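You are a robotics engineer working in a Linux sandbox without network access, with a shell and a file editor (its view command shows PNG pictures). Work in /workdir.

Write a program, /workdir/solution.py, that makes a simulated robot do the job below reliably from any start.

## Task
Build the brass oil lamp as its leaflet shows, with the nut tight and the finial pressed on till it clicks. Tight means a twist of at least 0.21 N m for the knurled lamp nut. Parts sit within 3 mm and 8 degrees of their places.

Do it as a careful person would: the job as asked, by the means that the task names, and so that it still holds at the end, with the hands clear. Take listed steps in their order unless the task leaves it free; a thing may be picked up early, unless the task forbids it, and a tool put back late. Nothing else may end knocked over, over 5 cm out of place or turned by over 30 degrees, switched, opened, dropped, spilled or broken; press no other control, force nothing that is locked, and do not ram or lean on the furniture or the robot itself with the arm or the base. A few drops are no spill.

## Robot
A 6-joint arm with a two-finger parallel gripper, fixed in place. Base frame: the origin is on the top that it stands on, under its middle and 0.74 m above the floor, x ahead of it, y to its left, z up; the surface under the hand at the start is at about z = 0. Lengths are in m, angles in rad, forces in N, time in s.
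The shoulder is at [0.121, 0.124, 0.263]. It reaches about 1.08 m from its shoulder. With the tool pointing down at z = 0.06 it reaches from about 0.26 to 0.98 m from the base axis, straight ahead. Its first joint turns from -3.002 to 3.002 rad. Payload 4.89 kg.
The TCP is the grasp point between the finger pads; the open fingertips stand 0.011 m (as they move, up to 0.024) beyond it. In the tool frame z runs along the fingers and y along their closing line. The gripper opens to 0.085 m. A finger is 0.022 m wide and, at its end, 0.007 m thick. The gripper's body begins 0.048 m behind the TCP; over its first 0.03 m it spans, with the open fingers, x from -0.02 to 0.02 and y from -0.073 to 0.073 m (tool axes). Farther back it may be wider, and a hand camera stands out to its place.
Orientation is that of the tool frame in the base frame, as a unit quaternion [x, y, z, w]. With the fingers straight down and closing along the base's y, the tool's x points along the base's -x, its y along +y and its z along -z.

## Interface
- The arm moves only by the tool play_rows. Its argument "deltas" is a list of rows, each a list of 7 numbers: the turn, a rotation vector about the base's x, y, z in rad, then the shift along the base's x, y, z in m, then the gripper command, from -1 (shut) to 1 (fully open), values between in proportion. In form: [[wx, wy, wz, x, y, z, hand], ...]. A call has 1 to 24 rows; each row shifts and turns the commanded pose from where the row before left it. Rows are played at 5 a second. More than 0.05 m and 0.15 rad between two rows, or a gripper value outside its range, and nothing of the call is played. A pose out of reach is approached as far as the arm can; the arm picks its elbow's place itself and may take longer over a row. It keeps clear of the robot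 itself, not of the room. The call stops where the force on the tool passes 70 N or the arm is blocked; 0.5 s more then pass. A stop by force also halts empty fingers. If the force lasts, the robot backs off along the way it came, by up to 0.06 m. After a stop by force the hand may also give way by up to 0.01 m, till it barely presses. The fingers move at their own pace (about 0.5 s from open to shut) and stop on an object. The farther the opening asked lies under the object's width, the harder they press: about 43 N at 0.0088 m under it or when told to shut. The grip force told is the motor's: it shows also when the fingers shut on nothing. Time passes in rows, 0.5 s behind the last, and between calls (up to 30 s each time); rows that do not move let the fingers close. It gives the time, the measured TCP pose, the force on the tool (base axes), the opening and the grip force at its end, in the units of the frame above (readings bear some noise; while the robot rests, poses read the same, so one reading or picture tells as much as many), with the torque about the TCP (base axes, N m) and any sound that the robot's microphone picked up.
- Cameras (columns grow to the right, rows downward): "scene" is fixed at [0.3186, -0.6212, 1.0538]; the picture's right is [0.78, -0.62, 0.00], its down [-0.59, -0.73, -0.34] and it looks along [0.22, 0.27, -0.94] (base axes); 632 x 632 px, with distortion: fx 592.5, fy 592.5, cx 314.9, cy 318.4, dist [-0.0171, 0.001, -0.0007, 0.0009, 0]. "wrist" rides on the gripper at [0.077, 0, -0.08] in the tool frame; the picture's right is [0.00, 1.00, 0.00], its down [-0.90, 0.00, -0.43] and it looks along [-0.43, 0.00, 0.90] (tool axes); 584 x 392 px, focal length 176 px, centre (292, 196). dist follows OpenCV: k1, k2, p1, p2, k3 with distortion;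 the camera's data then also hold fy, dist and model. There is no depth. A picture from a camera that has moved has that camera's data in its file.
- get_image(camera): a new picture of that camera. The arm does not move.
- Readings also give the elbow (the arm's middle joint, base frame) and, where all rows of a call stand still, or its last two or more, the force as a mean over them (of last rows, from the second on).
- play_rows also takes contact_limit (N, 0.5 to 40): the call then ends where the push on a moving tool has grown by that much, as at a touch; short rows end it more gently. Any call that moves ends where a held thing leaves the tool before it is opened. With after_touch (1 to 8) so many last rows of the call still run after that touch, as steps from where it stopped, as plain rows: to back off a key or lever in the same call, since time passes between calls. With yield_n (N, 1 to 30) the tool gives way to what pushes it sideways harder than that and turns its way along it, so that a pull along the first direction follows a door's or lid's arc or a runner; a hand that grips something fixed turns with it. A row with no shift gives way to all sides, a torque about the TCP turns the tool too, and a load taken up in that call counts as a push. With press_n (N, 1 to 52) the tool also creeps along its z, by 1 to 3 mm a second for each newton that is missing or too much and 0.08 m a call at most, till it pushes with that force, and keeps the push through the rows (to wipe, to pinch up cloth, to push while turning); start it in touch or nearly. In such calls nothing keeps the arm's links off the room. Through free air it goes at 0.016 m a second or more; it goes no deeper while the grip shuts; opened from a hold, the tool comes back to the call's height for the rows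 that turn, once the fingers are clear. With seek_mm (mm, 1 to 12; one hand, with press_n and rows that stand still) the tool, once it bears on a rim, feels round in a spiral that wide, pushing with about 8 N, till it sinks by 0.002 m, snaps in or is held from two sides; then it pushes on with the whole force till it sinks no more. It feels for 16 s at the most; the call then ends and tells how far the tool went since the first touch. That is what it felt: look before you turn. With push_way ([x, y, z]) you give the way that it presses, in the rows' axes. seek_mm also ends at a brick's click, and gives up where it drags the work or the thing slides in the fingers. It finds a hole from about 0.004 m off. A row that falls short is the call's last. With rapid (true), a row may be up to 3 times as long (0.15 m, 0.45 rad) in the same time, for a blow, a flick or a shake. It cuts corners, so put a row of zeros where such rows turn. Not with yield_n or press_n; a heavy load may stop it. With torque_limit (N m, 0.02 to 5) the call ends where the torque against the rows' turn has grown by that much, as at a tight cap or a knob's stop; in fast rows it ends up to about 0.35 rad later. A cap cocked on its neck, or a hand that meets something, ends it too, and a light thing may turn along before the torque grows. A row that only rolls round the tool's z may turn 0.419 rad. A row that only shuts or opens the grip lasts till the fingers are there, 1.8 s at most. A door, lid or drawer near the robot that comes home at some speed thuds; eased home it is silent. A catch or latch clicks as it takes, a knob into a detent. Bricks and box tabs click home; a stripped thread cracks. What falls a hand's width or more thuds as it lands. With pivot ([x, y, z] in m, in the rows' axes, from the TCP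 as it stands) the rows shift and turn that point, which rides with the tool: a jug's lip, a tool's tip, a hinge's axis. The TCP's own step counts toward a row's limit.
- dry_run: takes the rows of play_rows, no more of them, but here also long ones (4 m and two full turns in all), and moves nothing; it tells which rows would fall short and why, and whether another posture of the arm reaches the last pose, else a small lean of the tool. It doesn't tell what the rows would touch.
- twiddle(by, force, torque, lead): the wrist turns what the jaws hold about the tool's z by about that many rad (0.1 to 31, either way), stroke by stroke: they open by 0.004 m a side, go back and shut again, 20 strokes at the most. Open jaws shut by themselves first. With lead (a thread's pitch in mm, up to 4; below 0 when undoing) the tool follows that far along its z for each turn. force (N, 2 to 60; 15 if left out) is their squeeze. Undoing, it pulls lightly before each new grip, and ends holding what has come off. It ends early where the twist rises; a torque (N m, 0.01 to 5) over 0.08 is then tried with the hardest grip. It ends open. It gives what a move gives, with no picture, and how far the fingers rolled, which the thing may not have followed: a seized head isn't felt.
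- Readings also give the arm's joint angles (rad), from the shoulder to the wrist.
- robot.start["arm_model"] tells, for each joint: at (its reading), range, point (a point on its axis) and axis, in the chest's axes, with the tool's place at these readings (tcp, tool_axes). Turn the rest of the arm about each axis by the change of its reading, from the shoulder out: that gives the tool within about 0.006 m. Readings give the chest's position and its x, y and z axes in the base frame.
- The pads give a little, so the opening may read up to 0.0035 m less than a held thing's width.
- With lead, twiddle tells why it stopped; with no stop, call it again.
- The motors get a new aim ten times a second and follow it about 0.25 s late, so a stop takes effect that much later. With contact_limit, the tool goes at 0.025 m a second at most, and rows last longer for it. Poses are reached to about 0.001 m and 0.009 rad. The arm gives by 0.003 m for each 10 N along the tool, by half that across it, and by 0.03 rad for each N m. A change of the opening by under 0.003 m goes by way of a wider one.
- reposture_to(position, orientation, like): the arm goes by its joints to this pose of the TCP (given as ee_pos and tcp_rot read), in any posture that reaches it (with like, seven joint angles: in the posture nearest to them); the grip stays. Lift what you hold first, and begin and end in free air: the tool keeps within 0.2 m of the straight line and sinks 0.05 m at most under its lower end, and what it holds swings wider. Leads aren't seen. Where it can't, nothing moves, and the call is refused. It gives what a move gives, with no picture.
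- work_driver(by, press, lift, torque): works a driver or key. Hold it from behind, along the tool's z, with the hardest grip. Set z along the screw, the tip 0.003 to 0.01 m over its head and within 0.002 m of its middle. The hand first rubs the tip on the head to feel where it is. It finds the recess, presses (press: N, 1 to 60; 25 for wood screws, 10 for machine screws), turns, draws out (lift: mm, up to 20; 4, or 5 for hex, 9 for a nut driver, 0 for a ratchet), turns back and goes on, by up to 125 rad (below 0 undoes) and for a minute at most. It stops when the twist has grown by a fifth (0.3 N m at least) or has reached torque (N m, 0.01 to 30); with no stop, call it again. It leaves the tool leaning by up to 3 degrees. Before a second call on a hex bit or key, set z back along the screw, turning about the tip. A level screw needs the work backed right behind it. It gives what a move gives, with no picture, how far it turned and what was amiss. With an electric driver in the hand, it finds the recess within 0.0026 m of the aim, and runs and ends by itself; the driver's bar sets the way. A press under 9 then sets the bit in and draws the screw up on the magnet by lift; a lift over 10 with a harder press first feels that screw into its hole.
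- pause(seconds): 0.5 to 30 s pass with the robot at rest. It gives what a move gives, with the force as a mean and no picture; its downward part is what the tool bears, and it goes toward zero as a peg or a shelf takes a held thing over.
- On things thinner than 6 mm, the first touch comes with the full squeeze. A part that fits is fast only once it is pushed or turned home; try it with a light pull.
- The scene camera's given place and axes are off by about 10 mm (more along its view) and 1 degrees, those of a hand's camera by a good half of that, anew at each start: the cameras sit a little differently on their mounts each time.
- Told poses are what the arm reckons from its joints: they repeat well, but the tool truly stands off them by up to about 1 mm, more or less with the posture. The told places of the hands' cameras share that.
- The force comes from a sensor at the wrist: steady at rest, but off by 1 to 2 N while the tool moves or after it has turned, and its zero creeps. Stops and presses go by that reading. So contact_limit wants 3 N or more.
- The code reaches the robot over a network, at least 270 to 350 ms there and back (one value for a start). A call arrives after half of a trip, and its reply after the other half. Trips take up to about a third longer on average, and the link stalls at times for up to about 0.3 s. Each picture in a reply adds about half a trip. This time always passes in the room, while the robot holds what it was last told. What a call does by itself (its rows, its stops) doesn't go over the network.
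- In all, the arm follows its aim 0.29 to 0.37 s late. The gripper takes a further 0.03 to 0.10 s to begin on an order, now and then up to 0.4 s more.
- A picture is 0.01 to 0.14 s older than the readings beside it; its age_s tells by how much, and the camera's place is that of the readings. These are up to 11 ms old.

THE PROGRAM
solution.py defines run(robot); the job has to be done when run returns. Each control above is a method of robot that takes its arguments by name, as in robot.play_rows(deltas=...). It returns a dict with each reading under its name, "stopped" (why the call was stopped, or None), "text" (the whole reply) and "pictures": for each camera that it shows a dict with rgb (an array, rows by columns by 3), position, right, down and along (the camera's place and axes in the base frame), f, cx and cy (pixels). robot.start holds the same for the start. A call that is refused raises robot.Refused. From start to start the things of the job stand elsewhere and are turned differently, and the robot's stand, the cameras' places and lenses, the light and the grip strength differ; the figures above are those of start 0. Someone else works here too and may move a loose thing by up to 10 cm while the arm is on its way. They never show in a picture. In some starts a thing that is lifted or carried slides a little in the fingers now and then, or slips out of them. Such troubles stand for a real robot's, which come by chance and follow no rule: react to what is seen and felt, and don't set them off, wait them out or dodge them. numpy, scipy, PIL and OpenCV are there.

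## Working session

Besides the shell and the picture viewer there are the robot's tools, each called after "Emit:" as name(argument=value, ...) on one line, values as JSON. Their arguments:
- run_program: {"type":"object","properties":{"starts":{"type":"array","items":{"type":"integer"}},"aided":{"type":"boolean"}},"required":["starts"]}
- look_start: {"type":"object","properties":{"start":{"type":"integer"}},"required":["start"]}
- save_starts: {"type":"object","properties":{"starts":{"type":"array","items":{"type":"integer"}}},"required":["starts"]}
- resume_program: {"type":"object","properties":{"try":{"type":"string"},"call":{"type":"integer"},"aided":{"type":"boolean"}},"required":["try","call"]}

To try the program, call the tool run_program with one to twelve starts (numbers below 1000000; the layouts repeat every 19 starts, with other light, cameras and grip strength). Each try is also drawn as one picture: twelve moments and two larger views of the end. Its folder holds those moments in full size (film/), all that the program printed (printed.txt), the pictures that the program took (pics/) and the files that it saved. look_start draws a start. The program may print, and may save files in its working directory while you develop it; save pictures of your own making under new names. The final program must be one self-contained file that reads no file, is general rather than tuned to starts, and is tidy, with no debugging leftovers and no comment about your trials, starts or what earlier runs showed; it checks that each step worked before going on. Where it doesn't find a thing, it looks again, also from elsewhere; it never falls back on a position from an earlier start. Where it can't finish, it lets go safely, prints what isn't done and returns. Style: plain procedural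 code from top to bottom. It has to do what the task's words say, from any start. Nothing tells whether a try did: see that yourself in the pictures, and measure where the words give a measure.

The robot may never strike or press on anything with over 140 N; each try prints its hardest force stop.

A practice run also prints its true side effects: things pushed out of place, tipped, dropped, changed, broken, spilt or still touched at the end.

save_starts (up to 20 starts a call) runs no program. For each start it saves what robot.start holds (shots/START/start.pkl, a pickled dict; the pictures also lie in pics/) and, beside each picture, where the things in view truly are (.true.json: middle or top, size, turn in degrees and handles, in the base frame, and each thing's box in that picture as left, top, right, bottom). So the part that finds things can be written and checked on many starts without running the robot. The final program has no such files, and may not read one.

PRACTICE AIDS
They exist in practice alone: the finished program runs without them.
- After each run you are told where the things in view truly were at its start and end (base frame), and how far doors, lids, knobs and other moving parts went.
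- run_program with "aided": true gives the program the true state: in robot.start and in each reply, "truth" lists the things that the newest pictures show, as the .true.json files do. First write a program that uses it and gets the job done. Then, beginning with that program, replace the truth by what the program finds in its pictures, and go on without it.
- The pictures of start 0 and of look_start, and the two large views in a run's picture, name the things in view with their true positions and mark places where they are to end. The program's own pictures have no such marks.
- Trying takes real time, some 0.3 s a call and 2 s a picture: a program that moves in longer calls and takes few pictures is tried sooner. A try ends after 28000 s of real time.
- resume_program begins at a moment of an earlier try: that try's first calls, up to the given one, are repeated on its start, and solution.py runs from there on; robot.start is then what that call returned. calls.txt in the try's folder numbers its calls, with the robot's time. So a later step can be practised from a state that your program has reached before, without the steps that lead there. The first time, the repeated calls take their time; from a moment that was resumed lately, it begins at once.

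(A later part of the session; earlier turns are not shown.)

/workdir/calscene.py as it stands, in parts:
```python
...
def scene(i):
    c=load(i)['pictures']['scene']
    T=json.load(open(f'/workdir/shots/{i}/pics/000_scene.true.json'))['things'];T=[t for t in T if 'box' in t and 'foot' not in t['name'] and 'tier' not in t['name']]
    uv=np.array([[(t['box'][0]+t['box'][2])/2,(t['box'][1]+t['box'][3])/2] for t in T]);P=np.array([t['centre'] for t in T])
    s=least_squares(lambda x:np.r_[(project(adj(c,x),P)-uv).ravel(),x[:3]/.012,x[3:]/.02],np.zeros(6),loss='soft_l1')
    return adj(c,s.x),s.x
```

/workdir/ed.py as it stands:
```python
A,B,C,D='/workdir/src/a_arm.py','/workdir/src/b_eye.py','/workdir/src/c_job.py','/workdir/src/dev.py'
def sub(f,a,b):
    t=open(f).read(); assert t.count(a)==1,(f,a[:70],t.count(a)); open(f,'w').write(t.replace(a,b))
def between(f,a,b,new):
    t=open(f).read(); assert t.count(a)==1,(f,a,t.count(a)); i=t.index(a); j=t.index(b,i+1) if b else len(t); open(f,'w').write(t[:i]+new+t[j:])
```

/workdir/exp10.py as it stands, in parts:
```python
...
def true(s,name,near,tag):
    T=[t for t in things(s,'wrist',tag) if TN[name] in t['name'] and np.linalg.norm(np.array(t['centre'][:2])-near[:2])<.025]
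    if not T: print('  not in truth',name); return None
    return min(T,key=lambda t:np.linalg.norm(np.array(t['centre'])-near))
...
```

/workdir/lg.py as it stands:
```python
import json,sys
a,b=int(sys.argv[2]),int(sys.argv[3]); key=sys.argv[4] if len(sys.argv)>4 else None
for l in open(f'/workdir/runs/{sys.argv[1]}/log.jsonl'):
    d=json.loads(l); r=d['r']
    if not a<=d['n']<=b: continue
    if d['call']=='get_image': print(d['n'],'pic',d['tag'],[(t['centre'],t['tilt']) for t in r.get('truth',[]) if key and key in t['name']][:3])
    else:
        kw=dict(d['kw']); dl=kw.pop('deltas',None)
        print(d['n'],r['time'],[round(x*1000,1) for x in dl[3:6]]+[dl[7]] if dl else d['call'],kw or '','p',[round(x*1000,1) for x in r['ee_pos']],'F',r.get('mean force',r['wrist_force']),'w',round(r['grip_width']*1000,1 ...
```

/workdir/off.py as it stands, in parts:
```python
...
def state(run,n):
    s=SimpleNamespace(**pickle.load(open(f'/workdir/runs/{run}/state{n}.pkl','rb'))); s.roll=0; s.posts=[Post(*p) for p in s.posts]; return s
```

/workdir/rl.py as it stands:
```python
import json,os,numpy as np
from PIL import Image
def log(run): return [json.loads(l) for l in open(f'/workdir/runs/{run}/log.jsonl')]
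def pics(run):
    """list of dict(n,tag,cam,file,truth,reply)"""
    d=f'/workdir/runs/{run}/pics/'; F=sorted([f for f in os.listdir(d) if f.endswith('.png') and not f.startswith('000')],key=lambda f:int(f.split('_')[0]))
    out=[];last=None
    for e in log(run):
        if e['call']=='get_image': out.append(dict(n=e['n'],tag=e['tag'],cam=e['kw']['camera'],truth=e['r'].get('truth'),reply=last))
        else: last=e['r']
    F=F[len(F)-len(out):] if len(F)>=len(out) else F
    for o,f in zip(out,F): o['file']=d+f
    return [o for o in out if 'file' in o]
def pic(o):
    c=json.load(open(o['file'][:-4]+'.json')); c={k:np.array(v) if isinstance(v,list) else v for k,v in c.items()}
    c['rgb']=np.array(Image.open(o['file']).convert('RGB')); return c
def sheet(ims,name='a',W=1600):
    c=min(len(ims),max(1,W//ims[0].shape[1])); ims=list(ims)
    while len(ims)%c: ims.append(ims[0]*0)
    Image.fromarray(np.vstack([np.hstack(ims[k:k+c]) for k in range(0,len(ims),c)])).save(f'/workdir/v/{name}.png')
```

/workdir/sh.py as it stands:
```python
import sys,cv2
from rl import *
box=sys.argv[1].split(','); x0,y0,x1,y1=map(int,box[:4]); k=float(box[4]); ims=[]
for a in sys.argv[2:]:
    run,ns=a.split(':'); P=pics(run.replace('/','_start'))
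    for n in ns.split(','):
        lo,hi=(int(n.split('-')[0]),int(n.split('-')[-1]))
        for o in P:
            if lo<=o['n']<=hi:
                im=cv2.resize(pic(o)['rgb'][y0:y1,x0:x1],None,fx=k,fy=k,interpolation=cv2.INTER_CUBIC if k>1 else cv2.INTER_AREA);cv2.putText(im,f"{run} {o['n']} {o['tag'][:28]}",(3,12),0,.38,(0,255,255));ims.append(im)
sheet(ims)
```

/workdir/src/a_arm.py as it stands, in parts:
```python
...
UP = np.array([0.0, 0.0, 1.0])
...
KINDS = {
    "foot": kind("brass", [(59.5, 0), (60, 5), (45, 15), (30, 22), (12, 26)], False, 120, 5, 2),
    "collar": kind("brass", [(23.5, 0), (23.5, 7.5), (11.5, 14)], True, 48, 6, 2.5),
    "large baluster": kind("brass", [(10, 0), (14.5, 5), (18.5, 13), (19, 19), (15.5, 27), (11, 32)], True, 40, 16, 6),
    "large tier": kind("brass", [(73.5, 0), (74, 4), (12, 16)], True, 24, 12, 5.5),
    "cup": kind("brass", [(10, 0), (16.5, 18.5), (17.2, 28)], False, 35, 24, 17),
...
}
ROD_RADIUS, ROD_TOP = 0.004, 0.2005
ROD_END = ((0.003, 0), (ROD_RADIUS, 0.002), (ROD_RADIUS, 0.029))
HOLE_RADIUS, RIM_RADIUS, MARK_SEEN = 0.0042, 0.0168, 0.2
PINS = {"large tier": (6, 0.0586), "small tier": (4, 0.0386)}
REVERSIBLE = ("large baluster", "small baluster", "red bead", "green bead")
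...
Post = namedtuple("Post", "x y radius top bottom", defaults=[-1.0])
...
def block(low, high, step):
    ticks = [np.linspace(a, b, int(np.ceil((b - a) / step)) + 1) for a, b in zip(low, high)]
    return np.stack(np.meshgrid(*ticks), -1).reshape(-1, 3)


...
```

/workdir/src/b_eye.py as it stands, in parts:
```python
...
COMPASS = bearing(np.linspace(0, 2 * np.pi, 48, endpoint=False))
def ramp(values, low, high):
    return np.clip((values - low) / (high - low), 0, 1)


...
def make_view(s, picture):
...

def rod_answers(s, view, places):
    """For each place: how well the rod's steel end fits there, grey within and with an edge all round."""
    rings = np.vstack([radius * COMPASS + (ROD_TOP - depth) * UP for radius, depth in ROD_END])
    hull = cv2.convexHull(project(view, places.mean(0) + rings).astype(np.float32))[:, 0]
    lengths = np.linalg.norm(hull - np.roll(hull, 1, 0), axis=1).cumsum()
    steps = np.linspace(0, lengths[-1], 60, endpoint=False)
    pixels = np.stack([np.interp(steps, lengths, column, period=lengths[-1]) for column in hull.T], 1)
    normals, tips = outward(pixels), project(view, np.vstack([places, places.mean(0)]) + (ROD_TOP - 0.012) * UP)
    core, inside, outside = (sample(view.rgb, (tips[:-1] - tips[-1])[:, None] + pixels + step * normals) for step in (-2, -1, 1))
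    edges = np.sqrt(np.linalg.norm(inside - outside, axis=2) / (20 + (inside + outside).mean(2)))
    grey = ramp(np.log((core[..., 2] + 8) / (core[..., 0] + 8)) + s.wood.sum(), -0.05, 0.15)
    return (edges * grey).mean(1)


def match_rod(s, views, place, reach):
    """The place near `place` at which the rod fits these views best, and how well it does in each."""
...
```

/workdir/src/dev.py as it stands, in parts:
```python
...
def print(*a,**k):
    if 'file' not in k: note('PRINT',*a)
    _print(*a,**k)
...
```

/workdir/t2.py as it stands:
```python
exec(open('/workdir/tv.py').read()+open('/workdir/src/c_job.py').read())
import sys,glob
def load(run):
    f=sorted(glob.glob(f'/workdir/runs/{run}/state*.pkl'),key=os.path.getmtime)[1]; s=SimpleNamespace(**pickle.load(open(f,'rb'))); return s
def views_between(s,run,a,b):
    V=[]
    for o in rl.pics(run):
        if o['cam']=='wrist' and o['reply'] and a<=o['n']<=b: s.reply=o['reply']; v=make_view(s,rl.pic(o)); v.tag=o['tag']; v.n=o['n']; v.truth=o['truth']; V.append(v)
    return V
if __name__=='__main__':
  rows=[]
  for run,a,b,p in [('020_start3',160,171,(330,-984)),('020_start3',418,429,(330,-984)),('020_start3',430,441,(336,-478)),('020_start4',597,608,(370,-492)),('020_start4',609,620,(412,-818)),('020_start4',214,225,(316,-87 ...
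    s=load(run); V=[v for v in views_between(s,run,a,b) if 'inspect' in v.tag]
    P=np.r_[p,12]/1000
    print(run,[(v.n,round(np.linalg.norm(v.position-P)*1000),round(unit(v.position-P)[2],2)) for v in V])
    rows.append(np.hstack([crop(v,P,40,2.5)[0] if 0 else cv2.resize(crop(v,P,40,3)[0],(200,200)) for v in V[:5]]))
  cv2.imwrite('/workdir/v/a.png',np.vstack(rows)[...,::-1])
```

```bash
cd /workdir && python - <<'E'
import json,glob
for k in (5,7,8,9,12):
    d=json.load(open(glob.glob(f'/workdir/shots/{k}/pics/*scene.true.json')[0])); d=d if isinstance(d,list) else d.get('things',d)
    print(k,[(t['name'][:9],t.get('middle') or t.get('centre')) for t in d[:2]])
E
cat > cups.py <<'E'
import json,sys,numpy as np
run=sys.argv[1]; last=None
for l in open(f'/workdir/runs/{run}/log.jsonl'):
    d=json.loads(l); T=d['r'].get('truth')
    if not T: continue
    f=[t for t in T if t['name']=='large lamp tier']
    if not f or f[0]['centre'][2]<.07: continue
    c=np.array(f[0]['centre'])
    bad=[(np.round((np.array(t['centre'])-[c[0],c[1],0])*1000).tolist(),t.get('tilt')) for t in T if t['name']=='oil cup' and .085<t['centre'][2]<.095 and abs(np.linalg.norm((np.array(t['centre'])-c)[:2])-.0595)>.003 and np.linalg.norm((np.array(t['centre'])-c)[:2])<.1]
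    if bad and bad!=last: print(d['n'],d['tag'],bad); last=bad
E
python cups.py 025_start26 | head -5; grep -n "==\|PRINT\|pins" runs/025_start26/notes.txt | cut -c1-100 | head -20; grep -A200 "== finial" runs/025_start28/notes.txt | grep -v "  rod\|offset" | cut -c1-150 | head -48
```

```text
5 [('lamp foot', [0.51, -0.426, 0.1]), ('wide bras', [0.708, -0.341, 0.007])]
7 [('lamp foot', [0.533, -0.199, 0.1]), ('wide bras', [0.299, -0.232, 0.007])]
8 [('lamp foot', [0.243, -0.634, 0.1]), ('wide bras', [0.064, -0.565, 0.007])]
9 [('lamp foot', [0.255, -0.52, 0.1]), ('wide bras', [0.084, -0.38, 0.007])]
12 [('lamp foot', [0.129, -0.616, 0.1]), ('wide bras', [0.103, -0.461, 0.007])]
239 cup:set_fingers<let_go<leave<set_cup [([-40.0, -18.0, 91.0], 70)]
259 cup:push_down<thread<set_cup [([-40.0, -19.0, 91.0], 68)]
260 cup:push_down<thread<set_cup [([-40.0, -19.0, 90.0], 65)]
261 cup:resting_force<lower<set_cup [([-40.0, -19.0, 91.0], 65)]
262 cup:push_down<lower<set_cup [([-40.0, -19.0, 90.0], 65)]
1:3 == collar t 4.8 cpu 4
16:81 == large baluster t 227.9 cpu 44
30:135 == large tier t 323.4 cpu 46
39:165 == cup t 380.8 cpu 48
42:171 pins 46.7 0.9300000071525574
50:191 == cup t 433.0 cpu 52
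58:211 == cup t 472.8 cpu 55
70:243 == cup t 532.4 cpu 58
83:271 == cup t 581.2 cpu 61
91:290 == cup t 612.0 cpu 62
99:309 == red bead t 644.4 cpu 64
109:339 == small baluster t 705.5 cpu 66
118:367 == small tier t 758.7 cpu 68
129:392 == cup t 808.9 cpu 70
132:398 pins 29.85 0.9200000166893005
140:418 == cup t 861.4 cpu 74
151:447 == cup t 910.5 cpu 76
159:471 == cup t 955.2 cpu 79
167:492 == green bead t 990.4 cpu 80
176:523 == blue disc t 1045.5 cpu 83
902 == finial t 2063.4 cpu 136
902 plan finial [385.91, -293.97] room 11.25 lean 0.0 yaws [150.0, 97.5]
906   located [385.46, -296.38] by [-0.45, -2.41] 2
912 PRINT finial: the finial has slipped out of the fingers
941   pose finial [332.5, -254.5] [90.0, 225.0] 0.89
941 inspected brass [334.0, -254.0] 12.470000267028809
941 survey [] found 1 of 1 missing []
974 inspected brass [216.0, -450.0] 21.700000762939453
986 inspected brass [220.0, -596.0] 16.829999923706055
998   pose finial [333.0, -254.5] [95.16, 219.84] 0.92
998 inspected brass [334.0, -254.0] 12.420000076293945
998 survey [] found 1 of 1 missing []
1031 inspected brass [218.0, -446.0] 23.5
1044 inspected brass [226.0, -594.0] 13.760000228881836
1056   pose finial [332.5, -255.0] [90.0, 219.84] 0.89
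1056 inspected brass [334.0, -254.0] 11.819999694824219
1056 survey [] found 1 of 1 missing []
1063 rod at [237.49, -524.66]
1070   picked w 23.2 grip [-13.32, -0.0, 26.03]
1075 set out finial [20.0, -708.0] [39.84, -45.84] [74.9, 43.86]
1104   pose finial [20.0, -706.5] [0.0, 0.0] 1.0
1104 inspected brass [20.0, -708.0] 11.34000015258789
1104 survey [] found 1 of 1 missing []
1104 plan finial [20.0, -706.5] room 11.25 lean 0.0 yaws [37.5, 60.0]
1108   located [19.6, -706.34] by [-0.4, 0.16] 2
1114   picked w 23.6 grip [0.84, -0.0, 32.4]
1116   push 6 False left 0.5 F [0.2, -0.2, 0.0]
1120   push 4 False left 1.0 F [0.0, 0.7, 2.1]
1121   push 8 True left 8.5 F [-0.3, 0.3, 1.1]
1122   push 14 True left 8.5 F [-0.6, -0.2, 1.5]
1123   push 22 False left 8.2 F [-1.5, 4.8, 19.4]
1123 PRINT finial: the finial did not click
1134 rod at [237.59, -508.74]
1134 plan finial [19.93, -706.21] room 11.25 lean 0.0 yaws [60.0, 82.5]
1139   located [19.5, -706.01] by [-0.43, 0.21] 2
1145   picked w 24.0 grip [0.79, 0.0, 32.59]
1147   push 6 False left 0.51 F [0.4, 0.4, -0.6]
1152   push 4 True left 0.81 F [0.0, 0.3, 0.8]
1153   push 8 True left 8.21 F [0.2, -0.1, 0.4]
1154   push 14 True left 8.11 F [-0.6, 0.6, 1.0]
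1155   push 22 False left 7.81 F [-1.4, 6.3, 18.8]
1155 PRINT finial: the finial did not click
1166 rod at [237.79, -506.85]
1166 plan finial [20.11, -705.82] room 11.25 lean 0.0 yaws [15.0, 37.5]
1171   located [19.05, -706.39] by [-1.06, -0.57] 2
1177   picked w 23.2 grip [0.31, -0.0, 31.9]
1179   push 6 False left -0.9 F [-0.4, 0.4, -0.6]
1185   push 4 False left 0.3 F [-0.5, 0.4, 0.7]
```

Emit:
save_starts(starts=[100,101,102,103,104,105,106,107,108,109,110,111,112,113,114,115,116,117,118,119])

```text
shots/100: start.pkl, pics/000_scene.true.json, pics/000_wrist.true.json
shots/101: start.pkl, pics/000_scene.true.json, pics/000_wrist.true.json
shots/102: start.pkl, pics/000_scene.true.json, pics/000_wrist.true.json
shots/103: start.pkl, pics/000_scene.true.json, pics/000_wrist.true.json
shots/104: start.pkl, pics/000_scene.true.json, pics/000_wrist.true.json
shots/105: start.pkl, pics/000_scene.true.json, pics/000_wrist.true.json
shots/106: start.pkl, pics/000_scene.true.json, pics/000_wrist.true.json
shots/107: start.pkl, pics/000_scene.true.json, pics/000_wrist.true.json
shots/108: start.pkl, pics/000_scene.true.json, pics/000_wrist.true.json
shots/109: start.pkl, pics/000_scene.true.json, pics/000_wrist.true.json
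shots/110: start.pkl, pics/000_scene.true.json, pics/000_wrist.true.json
shots/111: start.pkl, pics/000_scene.true.json, pics/000_wrist.true.json
shots/112: start.pkl, pics/000_scene.true.json, pics/000_wrist.true.json
shots/113: start.pkl, pics/000_scene.true.json, pics/000_wrist.true.json
shots/114: start.pkl, pics/000_scene.true.json, pics/000_wrist.true.json
shots/115: start.pkl, pics/000_scene.true.json, pics/000_wrist.true.json
shots/116: start.pkl, pics/000_scene.true.json, pics/000_wrist.true.json
shots/117: start.pkl, pics/000_scene.true.json, pics/000_wrist.true.json
shots/118: start.pkl, pics/000_scene.true.json, pics/000_wrist.true.json
shots/119: start.pkl, pics/000_scene.true.json, pics/000_wrist.true.json
```

```bash
cd /workdir && sed -n '58,83p' runs/025_start26/notes.txt | cut -c1-150; python lg.py 025_start26 219 243 | cut -c1-150; grep "  rod\|rod at" runs/025_start28/notes.txt | sed -n '1,40p' | cut -c1-100 | tail -28;  python - <<'E'
import pickle,numpy as np
for k in range(100,120):
    d=pickle.load(open(f'/workdir/shots/{k}/start.pkl','rb')); sc=d['pictures']['scene']; m=np.array(sc['position'])-np.array(sc['along'])*sc['position'][2]/sc['along'][2]
    print(k,k%19,np.round(d['ee_pos'],2),np.round(d['joint angles'][0],2),np.round(m[:2],2),end=' | ' if k%2==0 else '\n')
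E
python sh.py 150,100,434,392,1.4 025/26:218-243
```

```text
211 == cup t 472.8 cpu 55
211 plan cup [829.67, -449.96] room 9.03 lean 0.0 yaws [142.5, 97.5]
215   located [829.93, -449.6] by [0.26, 0.36] 2
217   offset [0.19, 1.07]
220   offset [0.64, 1.47]
221   picked w 36.0 grip [-0.57, 0.0, 41.2]
223   push 6 False left -0.0 F [-0.6, -0.1, 0.3]
230   push 4 True left 4.1 F [0.3, -0.6, 1.4]
232   push 4 True left 3.1 F [-0.3, 0.2, 0.8]
234   push 5 True left 3.1 F [0.4, -0.2, 1.5]
236   push 6 True left 3.1 F [0.3, -0.2, 1.6]
238   push 8 False left 2.4 F [-0.1, 0.6, 6.3]
243 == cup t 532.4 cpu 58
243 plan cup [717.13, -460.61] room 9.03 lean 0.0 yaws [135.0, 135.0]
247   located [717.43, -460.66] by [0.31, -0.05] 2
249   offset [-0.59, 0.83]
252   offset [0.87, 1.22]
253   picked w 35.5 grip [-0.24, 0.0, 40.3]
255   push 6 False left 0.3 F [0.7, 0.7, 0.2]
259   push 4 True left 6.1 F [0.5, 0.6, 0.9]
260   push 6 True left 4.2 F [-0.6, -0.1, 2.0]
262   push 4 True left 3.1 F [0.1, 0.1, 1.4]
264   push 5 True left 3.1 F [-0.1, 0.0, 1.2]
266   push 6 False left 2.7 F [0.1, -0.2, 6.5]
268   push 8 False left -2.5 F [-0.4, -0.8, 1.3]
271 == cup t 581.2 cpu 61
219 490.6 [0.0, 0.0, 0.0, 2]  p [829.5, -449.8, 41.2] F [-0.29, -0.49, 0.09] w 36.0  
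220 pic cup:pick<bring<set_cup []
221 492.7 [0.0, 0.0, 80.0, 3]  p [830.1, -449.7, 120.0] F [0.1, -0.2, -1.4] w 36.0  
222 496.0 [-338.0, 209.6, 36.2, 11]  p [492.2, -239.7, 156.5] F [-0.3, -0.7, 0.6] w 36.0  
223 499.0 [0.0, 0.0, -16.3, 10] {'contact_limit': 6} p [492.8, -240.0, 140.2] F [-0.6, -0.1, 0.3] w 36.0  
224 500.5 [-0.7, -0.1, -10.0, 3]  p [491.4, -240.1, 130.6] F [-0.9, -0.2, 0.0] w 36.0  
225 502.1 [0.7, 0.0, -0.4, 3]  p [492.3, -239.4, 130.3] F [-1.0, -0.4, -0.3] w 36.0  
226 503.6 [-0.2, -0.5, -0.1, 3]  p [491.7, -240.3, 130.1] F [-1.0, -0.3, -0.2] w 36.0  
227 505.2 [0.2, 0.1, 0.1, 3]  p [492.0, -240.3, 130.2] F [-1.2, -0.2, -0.4] w 36.0  
228 506.8 [0.0, 0.0, 0.0, 3]  p [491.9, -240.2, 130.2] F [-1.23, -0.08, -0.13] w 36.0  
229 pic cup:check_grip<thread<set_cup []
230 509.8 [0.0, 0.0, -14.0, 7] {'contact_limit': 4} p [491.9, -240.4, 120.3] F [0.3, -0.6, 1.4] w 36.0 stopped in row 7: the force on the tool changed
231 511.3 [0.0, 0.0, 0.0, 3]  p [491.9, -240.3, 120.6] F [0.12, -0.7, 1.35] w 36.0  
232 512.8 [0.2, -0.1, -3.4, 2] {'contact_limit': 4} p [492.0, -240.5, 120.3] F [-0.3, 0.2, 0.8] w 36.0 stopped in row 2: the force on the tool changed
233 514.4 [0.0, 0.0, 0.0, 3]  p [492.0, -240.5, 120.3] F [-0.15, 0.3, 0.85] w 36.0  
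234 515.9 [0.2, 0.1, -3.1, 2] {'contact_limit': 5} p [492.2, -240.6, 120.3] F [0.4, -0.2, 1.5] w 36.0 stopped in row 2: the force on the tool changed 
235 517.5 [0.0, 0.0, 0.0, 3]  p [492.2, -240.6, 120.3] F [0.18, -0.24, 1.53] w 36.0  
236 519.1 [0.2, -0.0, -3.1, 2] {'contact_limit': 6} p [492.4, -240.8, 120.3] F [0.3, -0.2, 1.6] w 36.0 stopped in row 2: the force on the tool changed
237 520.7 [0.0, 0.0, 0.0, 3]  p [492.4, -240.7, 120.3] F [0.21, -0.1, 1.41] w 36.0  
238 522.1 [0.2, -0.0, -3.1, 2] {'contact_limit': 8} p [492.8, -241.1, 119.6] F [-0.1, 0.6, 6.3] w 36.0  
239 524.5 [0.0, 0.0, 0.0, 2]  p [492.9, -241.3, 120.1] F [-0.15, 0.24, 0.49] w 43.9  
240 525.9 [0.0, 0.0, 50.0, 2]  p [492.1, -240.5, 167.1] F [0.4, 0.5, -0.2] w 43.9  
241 pic cup:set_cup []
242 532.4 [23.9, 13.6, 50.7, 24]  p [516.3, -226.6, 217.9] F [2.9, 2.9, -1.4] w 85.2  
243 pic cup:look_at<set_cup []
677   rod [0.2, 0.1] [0.5600000023841858, 0.7900000214576721, 0.6299999952316284]
677 rod at [254.81, -519.1]
705   rod [-0.1, -0.0] [0.47999998927116394, 0.7099999785423279, 0.550000011920929]
705 rod at [254.71, -519.1]
948   rod [13.73, 15.23] [0.47999998927116394, 0.5099999904632568, 0.10000000149011612]
1005   rod [-4.97, 3.68] [0.3199999928474426, 0.30000001192092896, 0.3100000023841858]
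1063   rod [-20.51, -6.66] [0.09000000357627869, 0.4399999976158142, 0.3799999952316284]
1063 rod at [237.49, -524.66]
1134   rod [0.1, 15.92] [0.0, 0.5699999928474426, 0.47999998927116394]
1134 rod at [237.59, -508.74]
1166   rod [0.2, 1.89] [0.009999999776482582, 0.47999998927116394, 0.5600000023841858]
1166 rod at [237.79, -506.85]
1199   rod [-0.2, 0.2] [0.03999999910593033, 0.5099999904632568, 0.5199999809265137]
1199 rod at [237.59, -506.65]
1246   rod [0.5, 0.1] [0.03999999910593033, 0.5199999809265137, 0.5099999904632568]
1246 rod at [238.09, -506.55]
1382   rod [0.1, -0.5] [0.029999999329447746, 0.4699999988079071, 0.4699999988079071]
1382 rod at [238.19, -507.05]
1415   rod [-0.3, 0.4] [0.019999999552965164, 0.550000011920929, 0.5099999904632568]
1415 rod at [237.89, -506.65]
1445   rod [0.1, 0.2] [0.03999999910593033, 0.5099999904632568, 0.5099999904632568]
1445 rod at [237.99, -506.45]
1478   rod [0.1, -0.3] [0.05000000074505806, 0.550000011920929, 0.46000000834465027]
1478 rod at [238.09, -506.75]
1510   rod [-0.1, 0.1] [0.03999999910593033, 0.5199999809265137, 0.5199999809265137]
1510 rod at [237.99, -506.65]
1545   rod [0.1, -0.1] [0.05000000074505806, 0.5299999713897705, 0.5]
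1545 rod at [238.09, -506.75]
100 5 [ 0.2  -0.49  0.33] -1.56 [ 0.61 -0.3 ] | 101 6 [0.56 0.22 0.27] 0.17 [ 0.6  -0.19]
102 7 [ 0.49 -0.24  0.28] -0.78 [ 0.55 -0.12] | 103 8 [ 0.36 -0.34  0.35] -1.15 [ 0.16 -0.61]
104 9 [ 0.36 -0.52  0.35] -1.26 [ 0.24 -0.6 ] | 105 10 [ 0.27 -0.39  0.29] -1.38 [ 0.59 -0.14]
106 11 [0.42 0.4  0.31] 0.58 [0.29 0.63] | 107 12 [ 0.37 -0.47  0.3 ] -1.23 [ 0.18 -0.58]
108 13 [ 0.22 -0.41  0.31] -1.51 [ 0.66 -0.25] | 109 14 [0.43 0.07 0.26] -0.16 [ 0.64 -0.28]
110 15 [0.55 0.14 0.29] 0.02 [ 0.64 -0.22] | 111 16 [ 0.62 -0.14  0.26] -0.48 [ 0.69 -0.34]
112 17 [0.63 0.08 0.34] -0.1 [ 0.57 -0.18] | 113 18 [ 0.04 -0.6   0.27] -1.83 [ 0.21 -0.57]
114 0 [ 0.26 -0.38  0.33] -1.4 [ 0.59 -0.29] | 115 1 [ 0.24 -0.38  0.34] -1.45 [ 0.57 -0.29]
116 2 [0.44 0.14 0.31] 0.01 [ 0.66 -0.24] | 117 3 [ 0.38 -0.22  0.32] -0.97 [ 0.29 -0.54]
118 4 [ 0.09 -0.55  0.32] -1.76 [ 0.28 -0.56] | 119 5 [ 0.41 -0.4   0.27] -1.1 [ 0.68 -0.27]
```

View /workdir/v/a.png

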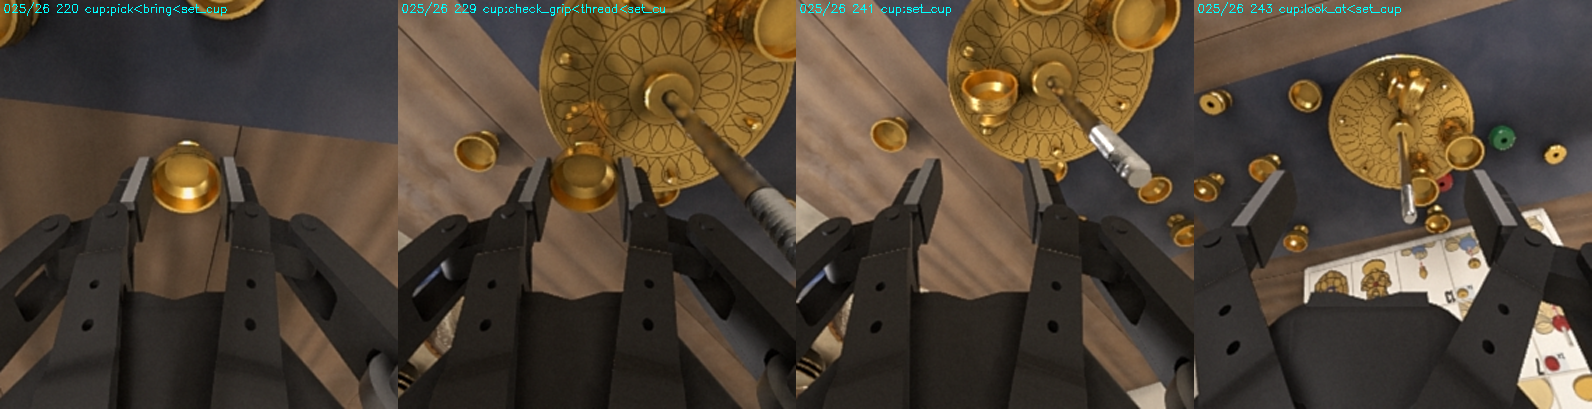

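```bash
cd /workdir && cat > t1.py <<'E'
import json,sys,glob,numpy as np
np.set_printoptions(precision=1,suppress=True)
for d in sorted(glob.glob('/workdir/runs/025_start*')+glob.glob('/workdir/runs/020_start*')):
    L=[json.loads(l) for l in open(d+'/log.jsonl')]
    pins=[(int(l.split()[0]),float(l.split()[2])) for l in open(d+'/notes.txt') if ' pins ' in l]
    out=[]
    for i,l in enumerate(L):
        if 'cup:check_grip' in l['tag'] and l['r'].get('truth') and 'check_grip' not in L[max(i-8,0)]['tag']:
            T=l['r']['truth']; p=np.array(L[i-1]['r']['ee_pos'])
            cups=[t for t in T if t['name']=='oil cup']
            c=min(cups,key=lambda t:np.linalg.norm(np.array(t['centre'])-p+[0,0,.027]))
            if np.linalg.norm(np.array(c['centre'])-p)>.04: continue
            big=c['centre'][2]<.13
            t=[t for t in T if t['name']==('large lamp tier' if big else 'small lamp tier')]
            if not t: continue
            t=t[0]; v=(np.array(c['centre'])-t['centre'])[:2]*1000; n=6 if big else 4
            yaw=t.get('turn',t.get('yaw')); a=np.degrees(np.arctan2(v[1],v[0])); e=(a-yaw-(30 if big else 45)+180/n)%(360/n)-180/n
            # how the push went
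            out.append(f"{'L' if big else 's'}{np.linalg.norm(v):.1f}/{np.radians(e)*np.linalg.norm(v):+.1f}/t{c.get('tilt')}")
    print(d[-7:],' '.join(out))
E
python - <<'E'
import json
for l in open('/workdir/runs/025_start26/log.jsonl'):
    d=json.loads(l)
    if d['n'] in (171,229): print(d['n'],[ {k:v for k,v in t.items() if k not in ('box','size')} for t in d['r']['truth'] if 'large lamp' in t['name'] or ('cup' in t['name'] and t['centre'][2]>.08)])
E
python t1.py
```

```text
171 [{'name': 'large lamp tier', 'centre': [0.534, -0.199, 0.08], 'yaw': 17.0, 'tilt': 0, 'foot_top_z': [0.072, 0.088]}]
229 [{'name': 'large lamp tier', 'centre': [0.533, -0.198, 0.08], 'yaw': 18.0, 'tilt': 0, 'foot_top_z': [0.072, 0.088]}, {'name': 'oil cup', 'centre': [0.573, -0.154, 0.09], 'yaw': -124.0, 'tilt': 0, 'foot_top_z': [0.076, 0.104]}, {'name': 'oil cup', 'centre': [0.515, -0.141, 0.09], 'yaw': 41.0, 'tilt': 0, 'foot_top_z': [0.076, 0.104]}, {'name': 'oil cup', 'centre': [0.492, -0.24, 0.104], 'yaw': 115.0, 'tilt': 1, 'foot_top_z': [0.09, 0.118]}]
_start1 L60.0/+2.0/t0 L59.5/-0.2/t0 L58.8/+0.8/t0 L58.7/-0.6/t0 L61.4/-0.7/t0 s38.6/-1.1/t0 s38.6/-0.4/t0 s39.1/+1.6/t1 s39.1/+0.2/t0
_start3 L57.0/+0.3/t0 L58.9/-0.3/t0 L59.9/+0.5/t0 L58.0/-1.4/t1 L58.0/+1.4/t0 L57.7/-3.0/t1 L58.5/-0.9/t0
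_start4 L57.3/-1.0/t0 L60.2/+0.6/t0 L59.8/+0.2/t0 L59.4/-2.3/t0 L59.1/+0.0/t1 L57.4/-0.9/t0 s37.0/-1.6/t0 s38.1/+1.3/t0 s39.0/-3.0/t0
_start6 L58.0/-0.0/t0 L58.9/+0.8/t0
start24 L59.9/+0.5/t0 L58.2/+0.1/t0 L59.2/-1.4/t0 L57.3/+0.8/t0 L58.7/+1.3/t0 s37.2/+0.5/t1 s36.2/-0.6/t1 s35.8/-2.1/t1 s38.9/+0.1/t0 s36.4/+1.6/t1 s36.9/+0.5/t1
start26 L59.5/+2.2/t0 L61.4/+0.0/t0 L58.7/-2.4/t1 L56.3/-2.5/t1 L57.3/+0.9/t0 L58.9/-1.8/t0 s35.8/+0.1/t0 s36.7/-1.1/t0 s40.3/-0.2/t0
start27 L59.5/+1.0/t1 L59.8/-0.4/t0 L58.9/-0.9/t0 L58.3/-0.6/t0 L58.9/-0.2/t0 L58.5/+0.0/t1 s36.4/-1.0/t0 s38.5/+1.4/t2 s38.1/-1.9/t1 s38.5/+2.1/t0
start28 L58.2/+0.8/t1 L58.1/-2.0/t0 L58.5/-1.2/t0 L57.5/+0.5/t0 L57.7/-1.1/t0 L57.2/-2.0/t0 L57.2/-2.0/t0 L57.2/-2.0/t0 L58.6/-1.6/t0 s40.5/+0.2/t0 s37.6/-1.3/t0 s37.4/+1.0/t0 s39.6/-0.1/t0
start29 L58.1/-2.5/t0 L58.0/+1.0/t0 L59.1/-1.8/t0 L58.1/-2.0/t0 L58.0/-0.3/t0 s38.0/-1.1/t0 s40.8/-2.1/t0 s38.6/-0.3/t0 s36.4/+0.8/t0
start30 L57.7/-1.0/t0 L58.7/-1.2/t0 L59.8/-1.6/t1 L58.9/+2.3/t0 L59.4/+0.0/t0 L57.3/-0.7/t0 s38.1/+0.0/t1 s40.0/-1.1/t0 s39.1/+2.3/t0
start31 
start32 L58.7/-1.2/t1 L58.2/+0.1/t0 L58.7/-0.7/t0 L59.2/+0.3/t1 L59.4/-0.4/t0 s37.1/-0.6/t1 s38.1/-0.7/t0 s39.1/+0.3/t0 s39.1/-0.7/t0
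```

```bash
cd /workdir && cat > t3.py <<'E'
import json,sys,glob,numpy as np
np.set_printoptions(precision=1,suppress=True)
def trace(run,a,b):
  for l in open(f'/workdir/runs/{run}/log.jsonl'):
    d=json.loads(l); r=d['r']
    if a<=d['n']<=b and 'ee_pos' in r:
        p=np.array(r['ee_pos']); c=min([t for t in r['truth'] if t['name']=='oil cup'],key=lambda t:np.linalg.norm(np.array(t['centre'])-p+[0,0,.027]))
        t=[t for t in r['truth'] if 'large lamp' in t['name']]
        print(d['n'],d['tag'][4:22],p*1000,c['centre'],c['tilt'],c['foot_top_z'],t and (t[0]['centre'],t[0]['yaw'],t[0]['tilt']))
trace('025_start26',228,239); trace('025_start26',258,269)
R={'L':[],'s':[]}; Z=[]
for d in sorted(glob.glob('/workdir/runs/025_start*')+glob.glob('/workdir/runs/020_start*')):
    L=[json.loads(l) for l in open(d+'/log.jsonl')]
    seen={}
    for l in L:
        if l['tag'].startswith(('nut','finial','green')) and l['r'].get('truth'):
            T=l['r']['truth']
            for key,name,z in (('L','large lamp tier',.09),('s','small lamp tier',.147)):
                t=[t for t in T if t['name']==name]
                if t: seen[key]=max(seen.get(key,[]),[np.linalg.norm((np.array(c['centre'])-t[0]['centre'])[:2])*1000 for c in T if c['name']=='oil cup' and abs(c['centre'][2]-z)<.0005],key=len)
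    for k,v in seen.items(): R[k]+=v
    row=[]
    for i,l in enumerate(L):
        if 'cup:set_fingers<let_go<leave' in l['tag']:
            j=i-1
            while 'push_down' not in L[j]['tag']: j-=1
            k=j
            while ':lift' not in L[k]['tag']: k-=1
            while 'ee_pos' not in L[k-1]['r']: k-=1
            z=(L[j]['r']['ee_pos'][2]-L[k-1]['r']['ee_pos'][2])*1000
            row.append(f"{z-(76 if z<110 else 133):+.1f}{'*' if L[j]['r']['stopped'] else ''}({sum('push_down' in x['tag'] for x in L[k:i])-1})")
    print(d[-7:],*row)
print({k:(len(v),np.mean(v),np.std(v)) for k,v in R.items()})
E
python t3.py
```

```text
228 resting_force<thre [ 491.9 -240.2  130.2] [0.492, -0.24, 0.104] 1 [0.09, 0.118] ([0.533, -0.198, 0.08], 18.0, 0)
230 push_down<thread<s [ 491.9 -240.4  120.3] [0.492, -0.24, 0.094] 1 [0.08, 0.108] ([0.533, -0.199, 0.081], 18.0, 5)
231 resting_force<lowe [ 491.9 -240.3  120.6] [0.492, -0.24, 0.094] 1 [0.08, 0.109] ([0.533, -0.199, 0.081], 18.0, 4)
232 push_down<lower<se [ 492.  -240.5  120.3] [0.492, -0.24, 0.094] 1 [0.08, 0.108] ([0.533, -0.199, 0.081], 19.0, 5)
233 resting_force<lowe [ 492.  -240.5  120.3] [0.492, -0.24, 0.094] 1 [0.08, 0.108] ([0.533, -0.199, 0.081], 19.0, 5)
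234 push_down<lower<se [ 492.2 -240.6  120.3] [0.492, -0.24, 0.094] 1 [0.08, 0.108] ([0.533, -0.199, 0.081], 19.0, 5)
235 resting_force<lowe [ 492.2 -240.6  120.3] [0.492, -0.24, 0.094] 1 [0.08, 0.108] ([0.533, -0.199, 0.081], 19.0, 5)
236 push_down<lower<se [ 492.4 -240.8  120.3] [0.493, -0.241, 0.094] 1 [0.08, 0.108] ([0.533, -0.199, 0.081], 19.0, 5)
237 resting_force<lowe [ 492.4 -240.7  120.3] [0.493, -0.241, 0.094] 1 [0.08, 0.108] ([0.533, -0.199, 0.081], 19.0, 5)
238 push_down<lower<se [ 492.8 -241.1  119.6] [0.493, -0.241, 0.094] 1 [0.079, 0.108] ([0.533, -0.199, 0.081], 19.0, 5)
239 set_fingers<let_go [ 492.9 -241.3  120.1] [0.493, -0.217, 0.091] 70 [0.065, 0.116] ([0.533, -0.199, 0.08], 19.0, 0)
259 push_down<thread<s [ 549.3 -253.8  121.4] [0.549, -0.253, 0.096] 0 [0.082, 0.11] ([0.533, -0.198, 0.081], 19.0, 3)
260 push_down<thread<s [ 549.7 -254.2  119.5] [0.55, -0.254, 0.094] 0 [0.08, 0.108] ([0.533, -0.199, 0.081], 19.0, 5)
261 resting_force<lowe [ 549.7 -254.2  119.6] [0.55, -0.254, 0.094] 0 [0.08, 0.108] ([0.533, -0.199, 0.081], 19.0, 5)
262 push_down<lower<se [ 549.8 -254.2  119.4] [0.55, -0.254, 0.094] 0 [0.08, 0.108] ([0.533, -0.199, 0.081], 19.0, 5)
263 resting_force<lowe [ 549.8 -254.2  119.5] [0.55, -0.254, 0.094] 0 [0.08, 0.108] ([0.533, -0.199, 0.081], 19.0, 5)
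264 push_down<lower<se [ 549.9 -254.2  119.4] [0.55, -0.254, 0.094] 0 [0.08, 0.108] ([0.533, -0.199, 0.081], 19.0, 5)
265 resting_force<lowe [ 549.9 -254.2  119.5] [0.55, -0.254, 0.094] 0 [0.08, 0.108] ([0.533, -0.199, 0.081], 19.0, 5)
266 push_down<lower<se [ 549.6 -254.1  119. ] [0.55, -0.254, 0.094] 0 [0.08, 0.108] ([0.533, -0.199, 0.081], 19.0, 5)
267 resting_force<lowe [ 549.4 -254.1  118.9] [0.55, -0.254, 0.093] 0 [0.079, 0.108] ([0.533, -0.199, 0.081], 19.0, 5)
268 push_down<lower<se [ 549.1 -254.5  113.8] [0.55, -0.255, 0.089] 5 [0.074, 0.105] ([0.533, -0.198, 0.081], 17.0, 3)
269 set_fingers<let_go [ 549.3 -254.4  113.4] [0.551, -0.255, 0.09] 0 [0.076, 0.104] ([0.533, -0.199, 0.08], 17.0, 0)
_start1 -0.5(1) -1.1(1) -0.5(1) +0.4(2) +0.3(2) -0.8(1) -0.9(1) -0.2(2) -0.2(1) -0.1(1)
_start3 +0.1(2) -1.1(1) -0.7(1) +0.0*(1) +0.6(2) -0.2(2)
_start4 +0.6*(1) -0.5(1) -1.1(1) -0.6(1) -0.3(2) -0.3(2) +0.2(4) +0.3(2) +0.2(2) -0.3(1)
_start6 -0.5(1) -0.1(2)
start24 -0.7(1) -1.2(1) +1.7*(2) -0.4(1) +0.9(2) -0.3(1) -0.4(2) +0.2(6) +0.1(2) -0.1(2)
start26 -0.8(1) -1.3(1) +2.4(5) -2.5(6) -0.8(1) +0.0(1) -1.0(1) +0.4(4) -0.5(1) +0.0(1)
start27 +0.1(2) +0.3(2) -1.1(1) -0.3(1) +0.3(2) -0.2*(1) +1.2(7) -0.2(2) +0.8(2) -0.3(1)
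start28 +0.0(2) +2.1*(2) +2.4*(2) -0.5(1) +1.6(2) -0.6(2) -0.7(1) -0.3(2) +0.1(2) -0.7(1)
start29 +1.5(2) -0.5(3) +2.1*(2) -1.1(1) -0.7(1) +0.0(1) +0.1(2) -0.9(1) -0.1(1) -0.1(3)
start30 +0.2(2) -0.8(1) -1.2(1) -0.3(1) -0.9(1) -1.7(3) -0.6(1) +0.0(1) -0.8(1) +0.1(1)
start31
start32 +0.4(2) +0.2(2) -0.2(2) -1.0(1) -0.4(1) -1.0(1) +0.3(2) +0.2(2) -0.4(1) -0.1(1)
{'L': (48, np.float64(59.71159112641872), np.float64(0.46193630664203644)), 's': (32, np.float64(39.875652119842385), np.float64(0.6808950119586201))}
```

```bash
cd /workdir
python - <<'E'
import json,glob
for d in sorted(glob.glob('/workdir/runs/025_start*')+glob.glob('/workdir/runs/020_start*')):
    out=[]
    for l in open(d+'/log.jsonl'):
        x=json.loads(l)
        if x['call']=='twiddle': out.append(str(x['r']['stopped'])[-28:]+f" z{x['r']['ee_pos'][2]*1000:.0f}")
    print(d[-7:],out)
E
python sh.py 192,130,392,330,2 025/28:943-948 025/28:1129-1134
```

```text
_start1 ['None z207', 'None z205', 'okes slip, at about 0.24 N m z201', 'rose to the torque asked for z201']
_start3 []
_start4 ['None z208', 'None z205', 'rose to the torque asked for z202']
_start6 []
start24 ['None z206', 'None z204', 'rose to the torque asked for z203']
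start26 ['None z206', 'None z202', 'okes slip, at about 0.28 N m z199']
start27 ['None z208', 'None z205', 'rose to the torque asked for z201']
start28 ['None z207', 'None z205', 'rose to the torque asked for z203']
start29 ['None z207', 'None z205', 'rose to the torque asked for z203']
start30 ['None z210', 'None z208', 'None z207', 'rose to the torque asked for z206']
start31 []
start32 ['None z208', 'None z206', 'rose to the torque asked for z204']
```

View /workdir/v/a.png

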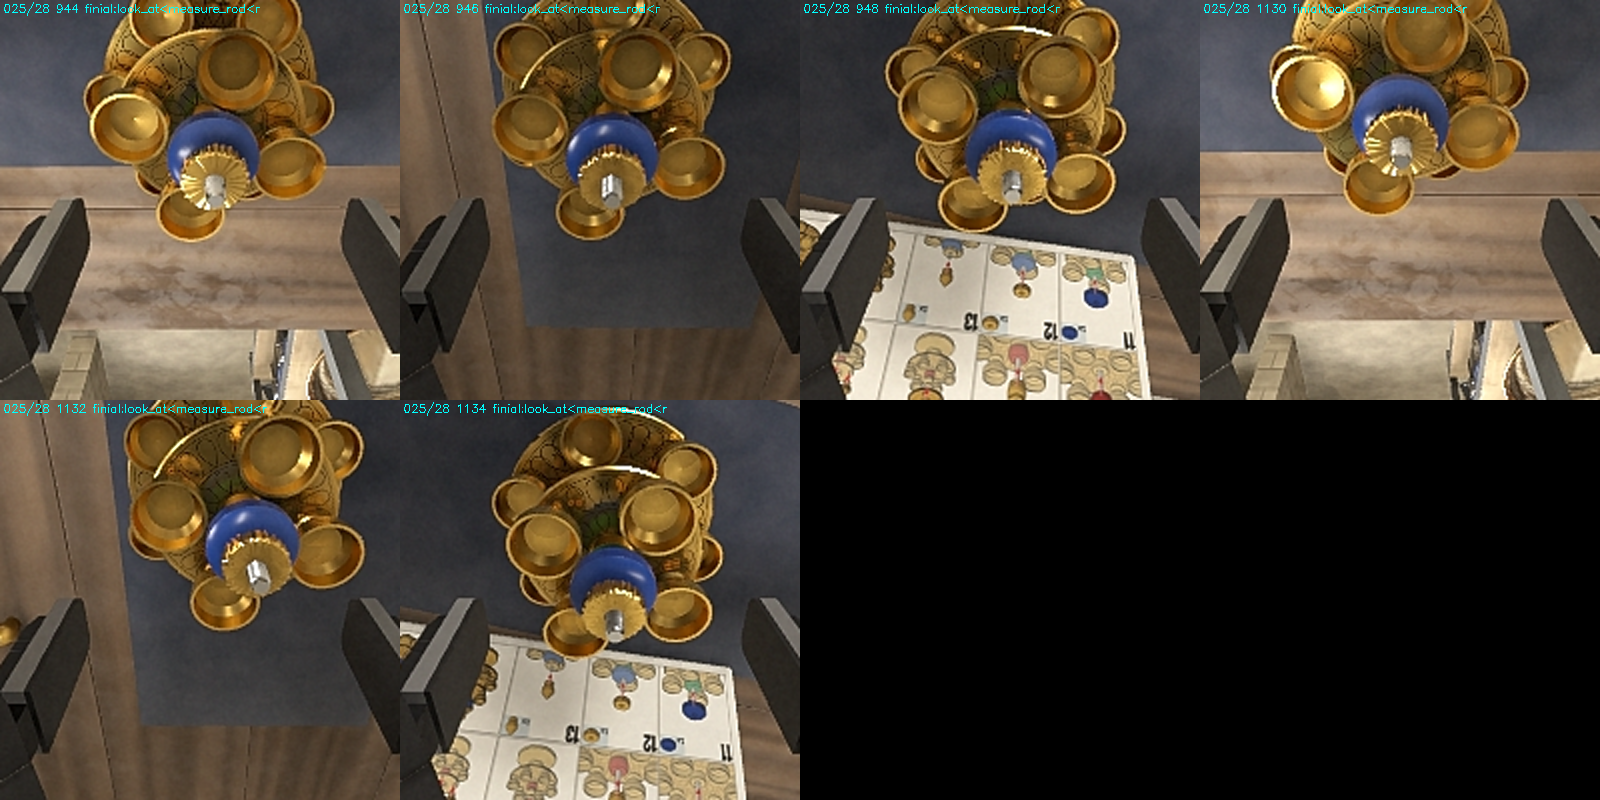

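```bash
cd /workdir && python - <<'E'
from ed import *
sub(A,"ROD_RADIUS, ROD_TOP = 0.004, 0.2005\nROD_END = ((0.003, 0), (ROD_RADIUS, 0.002), (ROD_RADIUS, 0.029))\n","ROD_RADIUS, ROD_TOP, ROD_THREAD = 0.004, 0.2005, 0.029\n")
sub(A,'PINS = {"large tier": (6, 0.0586), "small tier": (4, 0.0386)}','PINS = {"large tier": (6, 0.06), "small tier": (4, 0.04)}')
sub(B,'''    rings = np.vstack([radius * COMPASS + (ROD_TOP - depth) * UP for radius, depth in ROD_END])
''','''    bare = min(ROD_TOP - stack_height(s), ROD_THREAD)
    rings = np.vstack([radius * COMPASS + (ROD_TOP - depth) * UP
                       for radius, depth in ((0.003, 0), (ROD_RADIUS, 0.002), (ROD_RADIUS, bare))])
''')
sub(B,"(ROD_TOP - 0.012) * UP)","(ROD_TOP - 0.4 * bare) * UP)")
sub(B,'''    edges = np.sqrt(np.linalg.norm(inside - outside, axis=2) / (20 + (inside + outside).mean(2)))
    grey = ramp(np.log((core[..., 2] + 8) / (core[..., 0] + 8)) + s.wood.sum(), -0.05, 0.15)
    return (edges * grey).mean(1)
''','''    contrast = np.sqrt(np.linalg.norm(inside - outside, axis=2) / (20 + (inside + outside).mean(2)))
    cool = np.log((core[..., 2] + 8) / (core[..., 0] + 8)) + s.wood.sum()
    return (contrast * ramp(cool, -0.05, 0.15) * ramp(-cool, -0.9, -0.6)).mean(1)
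''')
sub(B,"def rod_answers(",'''def stack_height(s):
    """The height up to which the rod is filled."""
    return max(part.place[2] + KINDS[part.kind].height for part in s.parts if not part.loose and part.kind != "cup")


def rod_answers(''')
E
cat > tr.py <<'E'
exec(open('/workdir/t2.py').read().split("if __name__")[0])
import itertools,re
def states(run): return sorted(int(re.findall(r'state(\d+)',f)[0]) for f in glob.glob(f'/workdir/runs/{run}/state*.pkl'))
def state_at(run,n):
    S=states(run); k=max([x for x in S[1:] if x<=n] or [S[1]]); s=SimpleNamespace(**pickle.load(open(f'/workdir/runs/{run}/state{k}.pkl','rb'))); s.posts=[Post(*p) for p in s.posts]; return s
def rodsets(run):
    P=[o for o in rl.pics(run) if o['cam']=='wrist' and 'measure_rod' in o['tag'] and 'survey' not in o['tag']]
    for i in range(0,len(P)-2,3):
        s=state_at(run,P[i]['n']); V=[]
        for o in P[i:i+3]: s.reply=o['reply']; v=make_view(s,rl.pic(o)); v.n=o['n']; v.tag=o['tag']; v.truth=o['truth']; V.append(v)
        yield s,V
if __name__=='__main__':
  for run in sys.argv[1:]:
    r0=state_at(run,0).rod; last=None
    for s,V in rodsets(run):
        h=round(stack_height(s)*1000)
        if h==last and h<180: continue
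        last=h
        p,a=match_rod(s,V,r0+[.008,-.006,0],.02)
        places=r0+block((-.03,-.03,0),(.03,.03,0),.0006); places=places[np.linalg.norm(places-p,axis=1)>.006]
        A=np.array([rod_answers(s,v,places) for v in V]); k=A.sum(0).argmax()
        print(run[4:],V[0].n,h,((p-r0)[:2]*1000).round(1),a,'false',A[:,k])
E
python tr.py 025_start28 025_start24 025_start26 025_start27 025_start29 025_start30 025_start32 020_start4 020_start1
```

```text
start28 35 40 [-0.1 -0. ] [0.57 0.87 0.84] false [0.18 0.6  0.38]
start28 150 72 [-0.1  0.4] [0.51 0.89 0.8 ] false [0.26 0.51 0.41]
start28 189 88 [-0.1  0.3] [0.52 0.77 0.66] false [0.14 0.25 0.42]
start28 673 129 [-0.1  0.2] [0.56 0.79 0.63] false [0.35 0.11 0.37]
start28 701 145 [-0.1  0.2] [0.48 0.71 0.55] false [0.29 0.04 0.28]
start28 944 189 [0.1 0.6] [0.49 0.59 0.48] false [0.24 0.14 0.26]
start28 1001 189 [0.1 1. ] [0.57 0.56 0.48] false [0.11 0.27 0.22]
start28 1059 189 [-0.4  1.1] [0.65 0.49 0.46] false [0.08 0.42 0.26]
start28 1130 189 [0.1 0.5] [0.56 0.61 0.58] false [0.22 0.2  0.27]
start28 1162 189 [0.2 0.4] [0.55 0.61 0.58] false [0.23 0.06 0.48]
start28 1195 189 [0.1 0.3] [0.53 0.59 0.49] false [0.21 0.07 0.45]
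start28 1242 189 [0.3 0.2] [0.56 0.58 0.51] false [0.22 0.07 0.48]
start28 1378 189 [0.2 0.2] [0.54 0.58 0.52] false [0.25 0.05 0.42]
start28 1411 189 [0.1 0.3] [0.55 0.61 0.53] false [0.22 0.06 0.5 ]
start28 1441 189 [0.2 0.3] [0.53 0.57 0.54] false [0.22 0.06 0.45]
start28 1474 189 [0.3 0.1] [0.55 0.56 0.54] false [0.23 0.04 0.48]
start28 1506 189 [0.3 0.2] [0.55 0.6  0.54] false [0.22 0.04 0.48]
start28 1541 189 [0.2 0.1] [0.56 0.58 0.54] false [0.2  0.05 0.48]
start24 34 40 [ 0. -0.] [0.43 0.68 0.68] false [0.21 0.39 0.23]
start24 167 88 [ 0.1 -0.1] [0.43 0.63 0.64] false [0.11 0.1  0.48]
start24 391 145 [ 0.1 -0. ] [0.46 0.58 0.54] false [0.3  0.15 0.21]
start26 47 40 [ 0. -0.] [0.42 0.73 0.67] false [0.2  0.52 0.36]
start26 167 88 [-0.3  0.4] [0.5  0.63 0.49] false [0.27 0.07 0.35]
start26 394 145 [-0.6  0.4] [0.48 0.51 0.33] false [0.28 0.03 0.3 ]
start27 34 40 [0.  0.1] [0.43 0.65 0.68] false [0.2  0.46 0.42]
start27 136 88 [ 0. -0.] [0.41 0.58 0.58] false [0.14 0.14 0.43]
start27 353 145 [-0.2 -0.1] [0.43 0.56 0.47] false [0.33 0.13 0.18]
start29 57 40 [-0.1 -0. ] [0.48 0.73 0.71] false [0.22 0.5  0.32]
start29 169 88 [-0.1 -0. ] [0.46 0.64 0.57] false [0.28 0.11 0.35]
start29 396 145 [-0.1 -0.1] [0.45 0.55 0.46] false [0.27 0.06 0.27]
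start30 34 40 [-0.1 -0. ] [0.38 0.69 0.71] false [0.17 0.42 0.36]
start30 179 88 [0.  0.2] [0.42 0.63 0.59] false [0.12 0.35 0.18]
start30 411 145 [-0.5  0.1] [0.42 0.6  0.52] false [0.29 0.12 0.2 ]
start32 34 40 [0.  0.1] [0.58 0.89 0.84] false [0.27 0.6  0.36]
start32 138 88 [0.  0.3] [0.5  0.79 0.7 ] false [0.2  0.27 0.36]
start32 376 145 [0.  0.3] [0.46 0.63 0.5 ] false [0.19 0.15 0.37]
start4 35 40 [-0.1 -0. ] [0.52 0.82 0.83] false [0.16 0.6  0.35]
start4 142 88 [-0.2 -0. ] [0.47 0.75 0.67] false [0.51 0.4  0.  ]
start4 459 145 [-0.4 -0. ] [0.6  0.64 0.51] false [0.33 0.   0.52]
start1 34 40 [ 0. -0.] [0.42 0.72 0.61] false [0.13 0.52 0.36]
start1 132 88 [ 0.  -0.2] [0.37 0.67 0.55] false [0.35 0.   0.43]
start1 390 145 [ 0.  -0.1] [0.39 0.58 0.47] false [0.28 0.   0.45]
```

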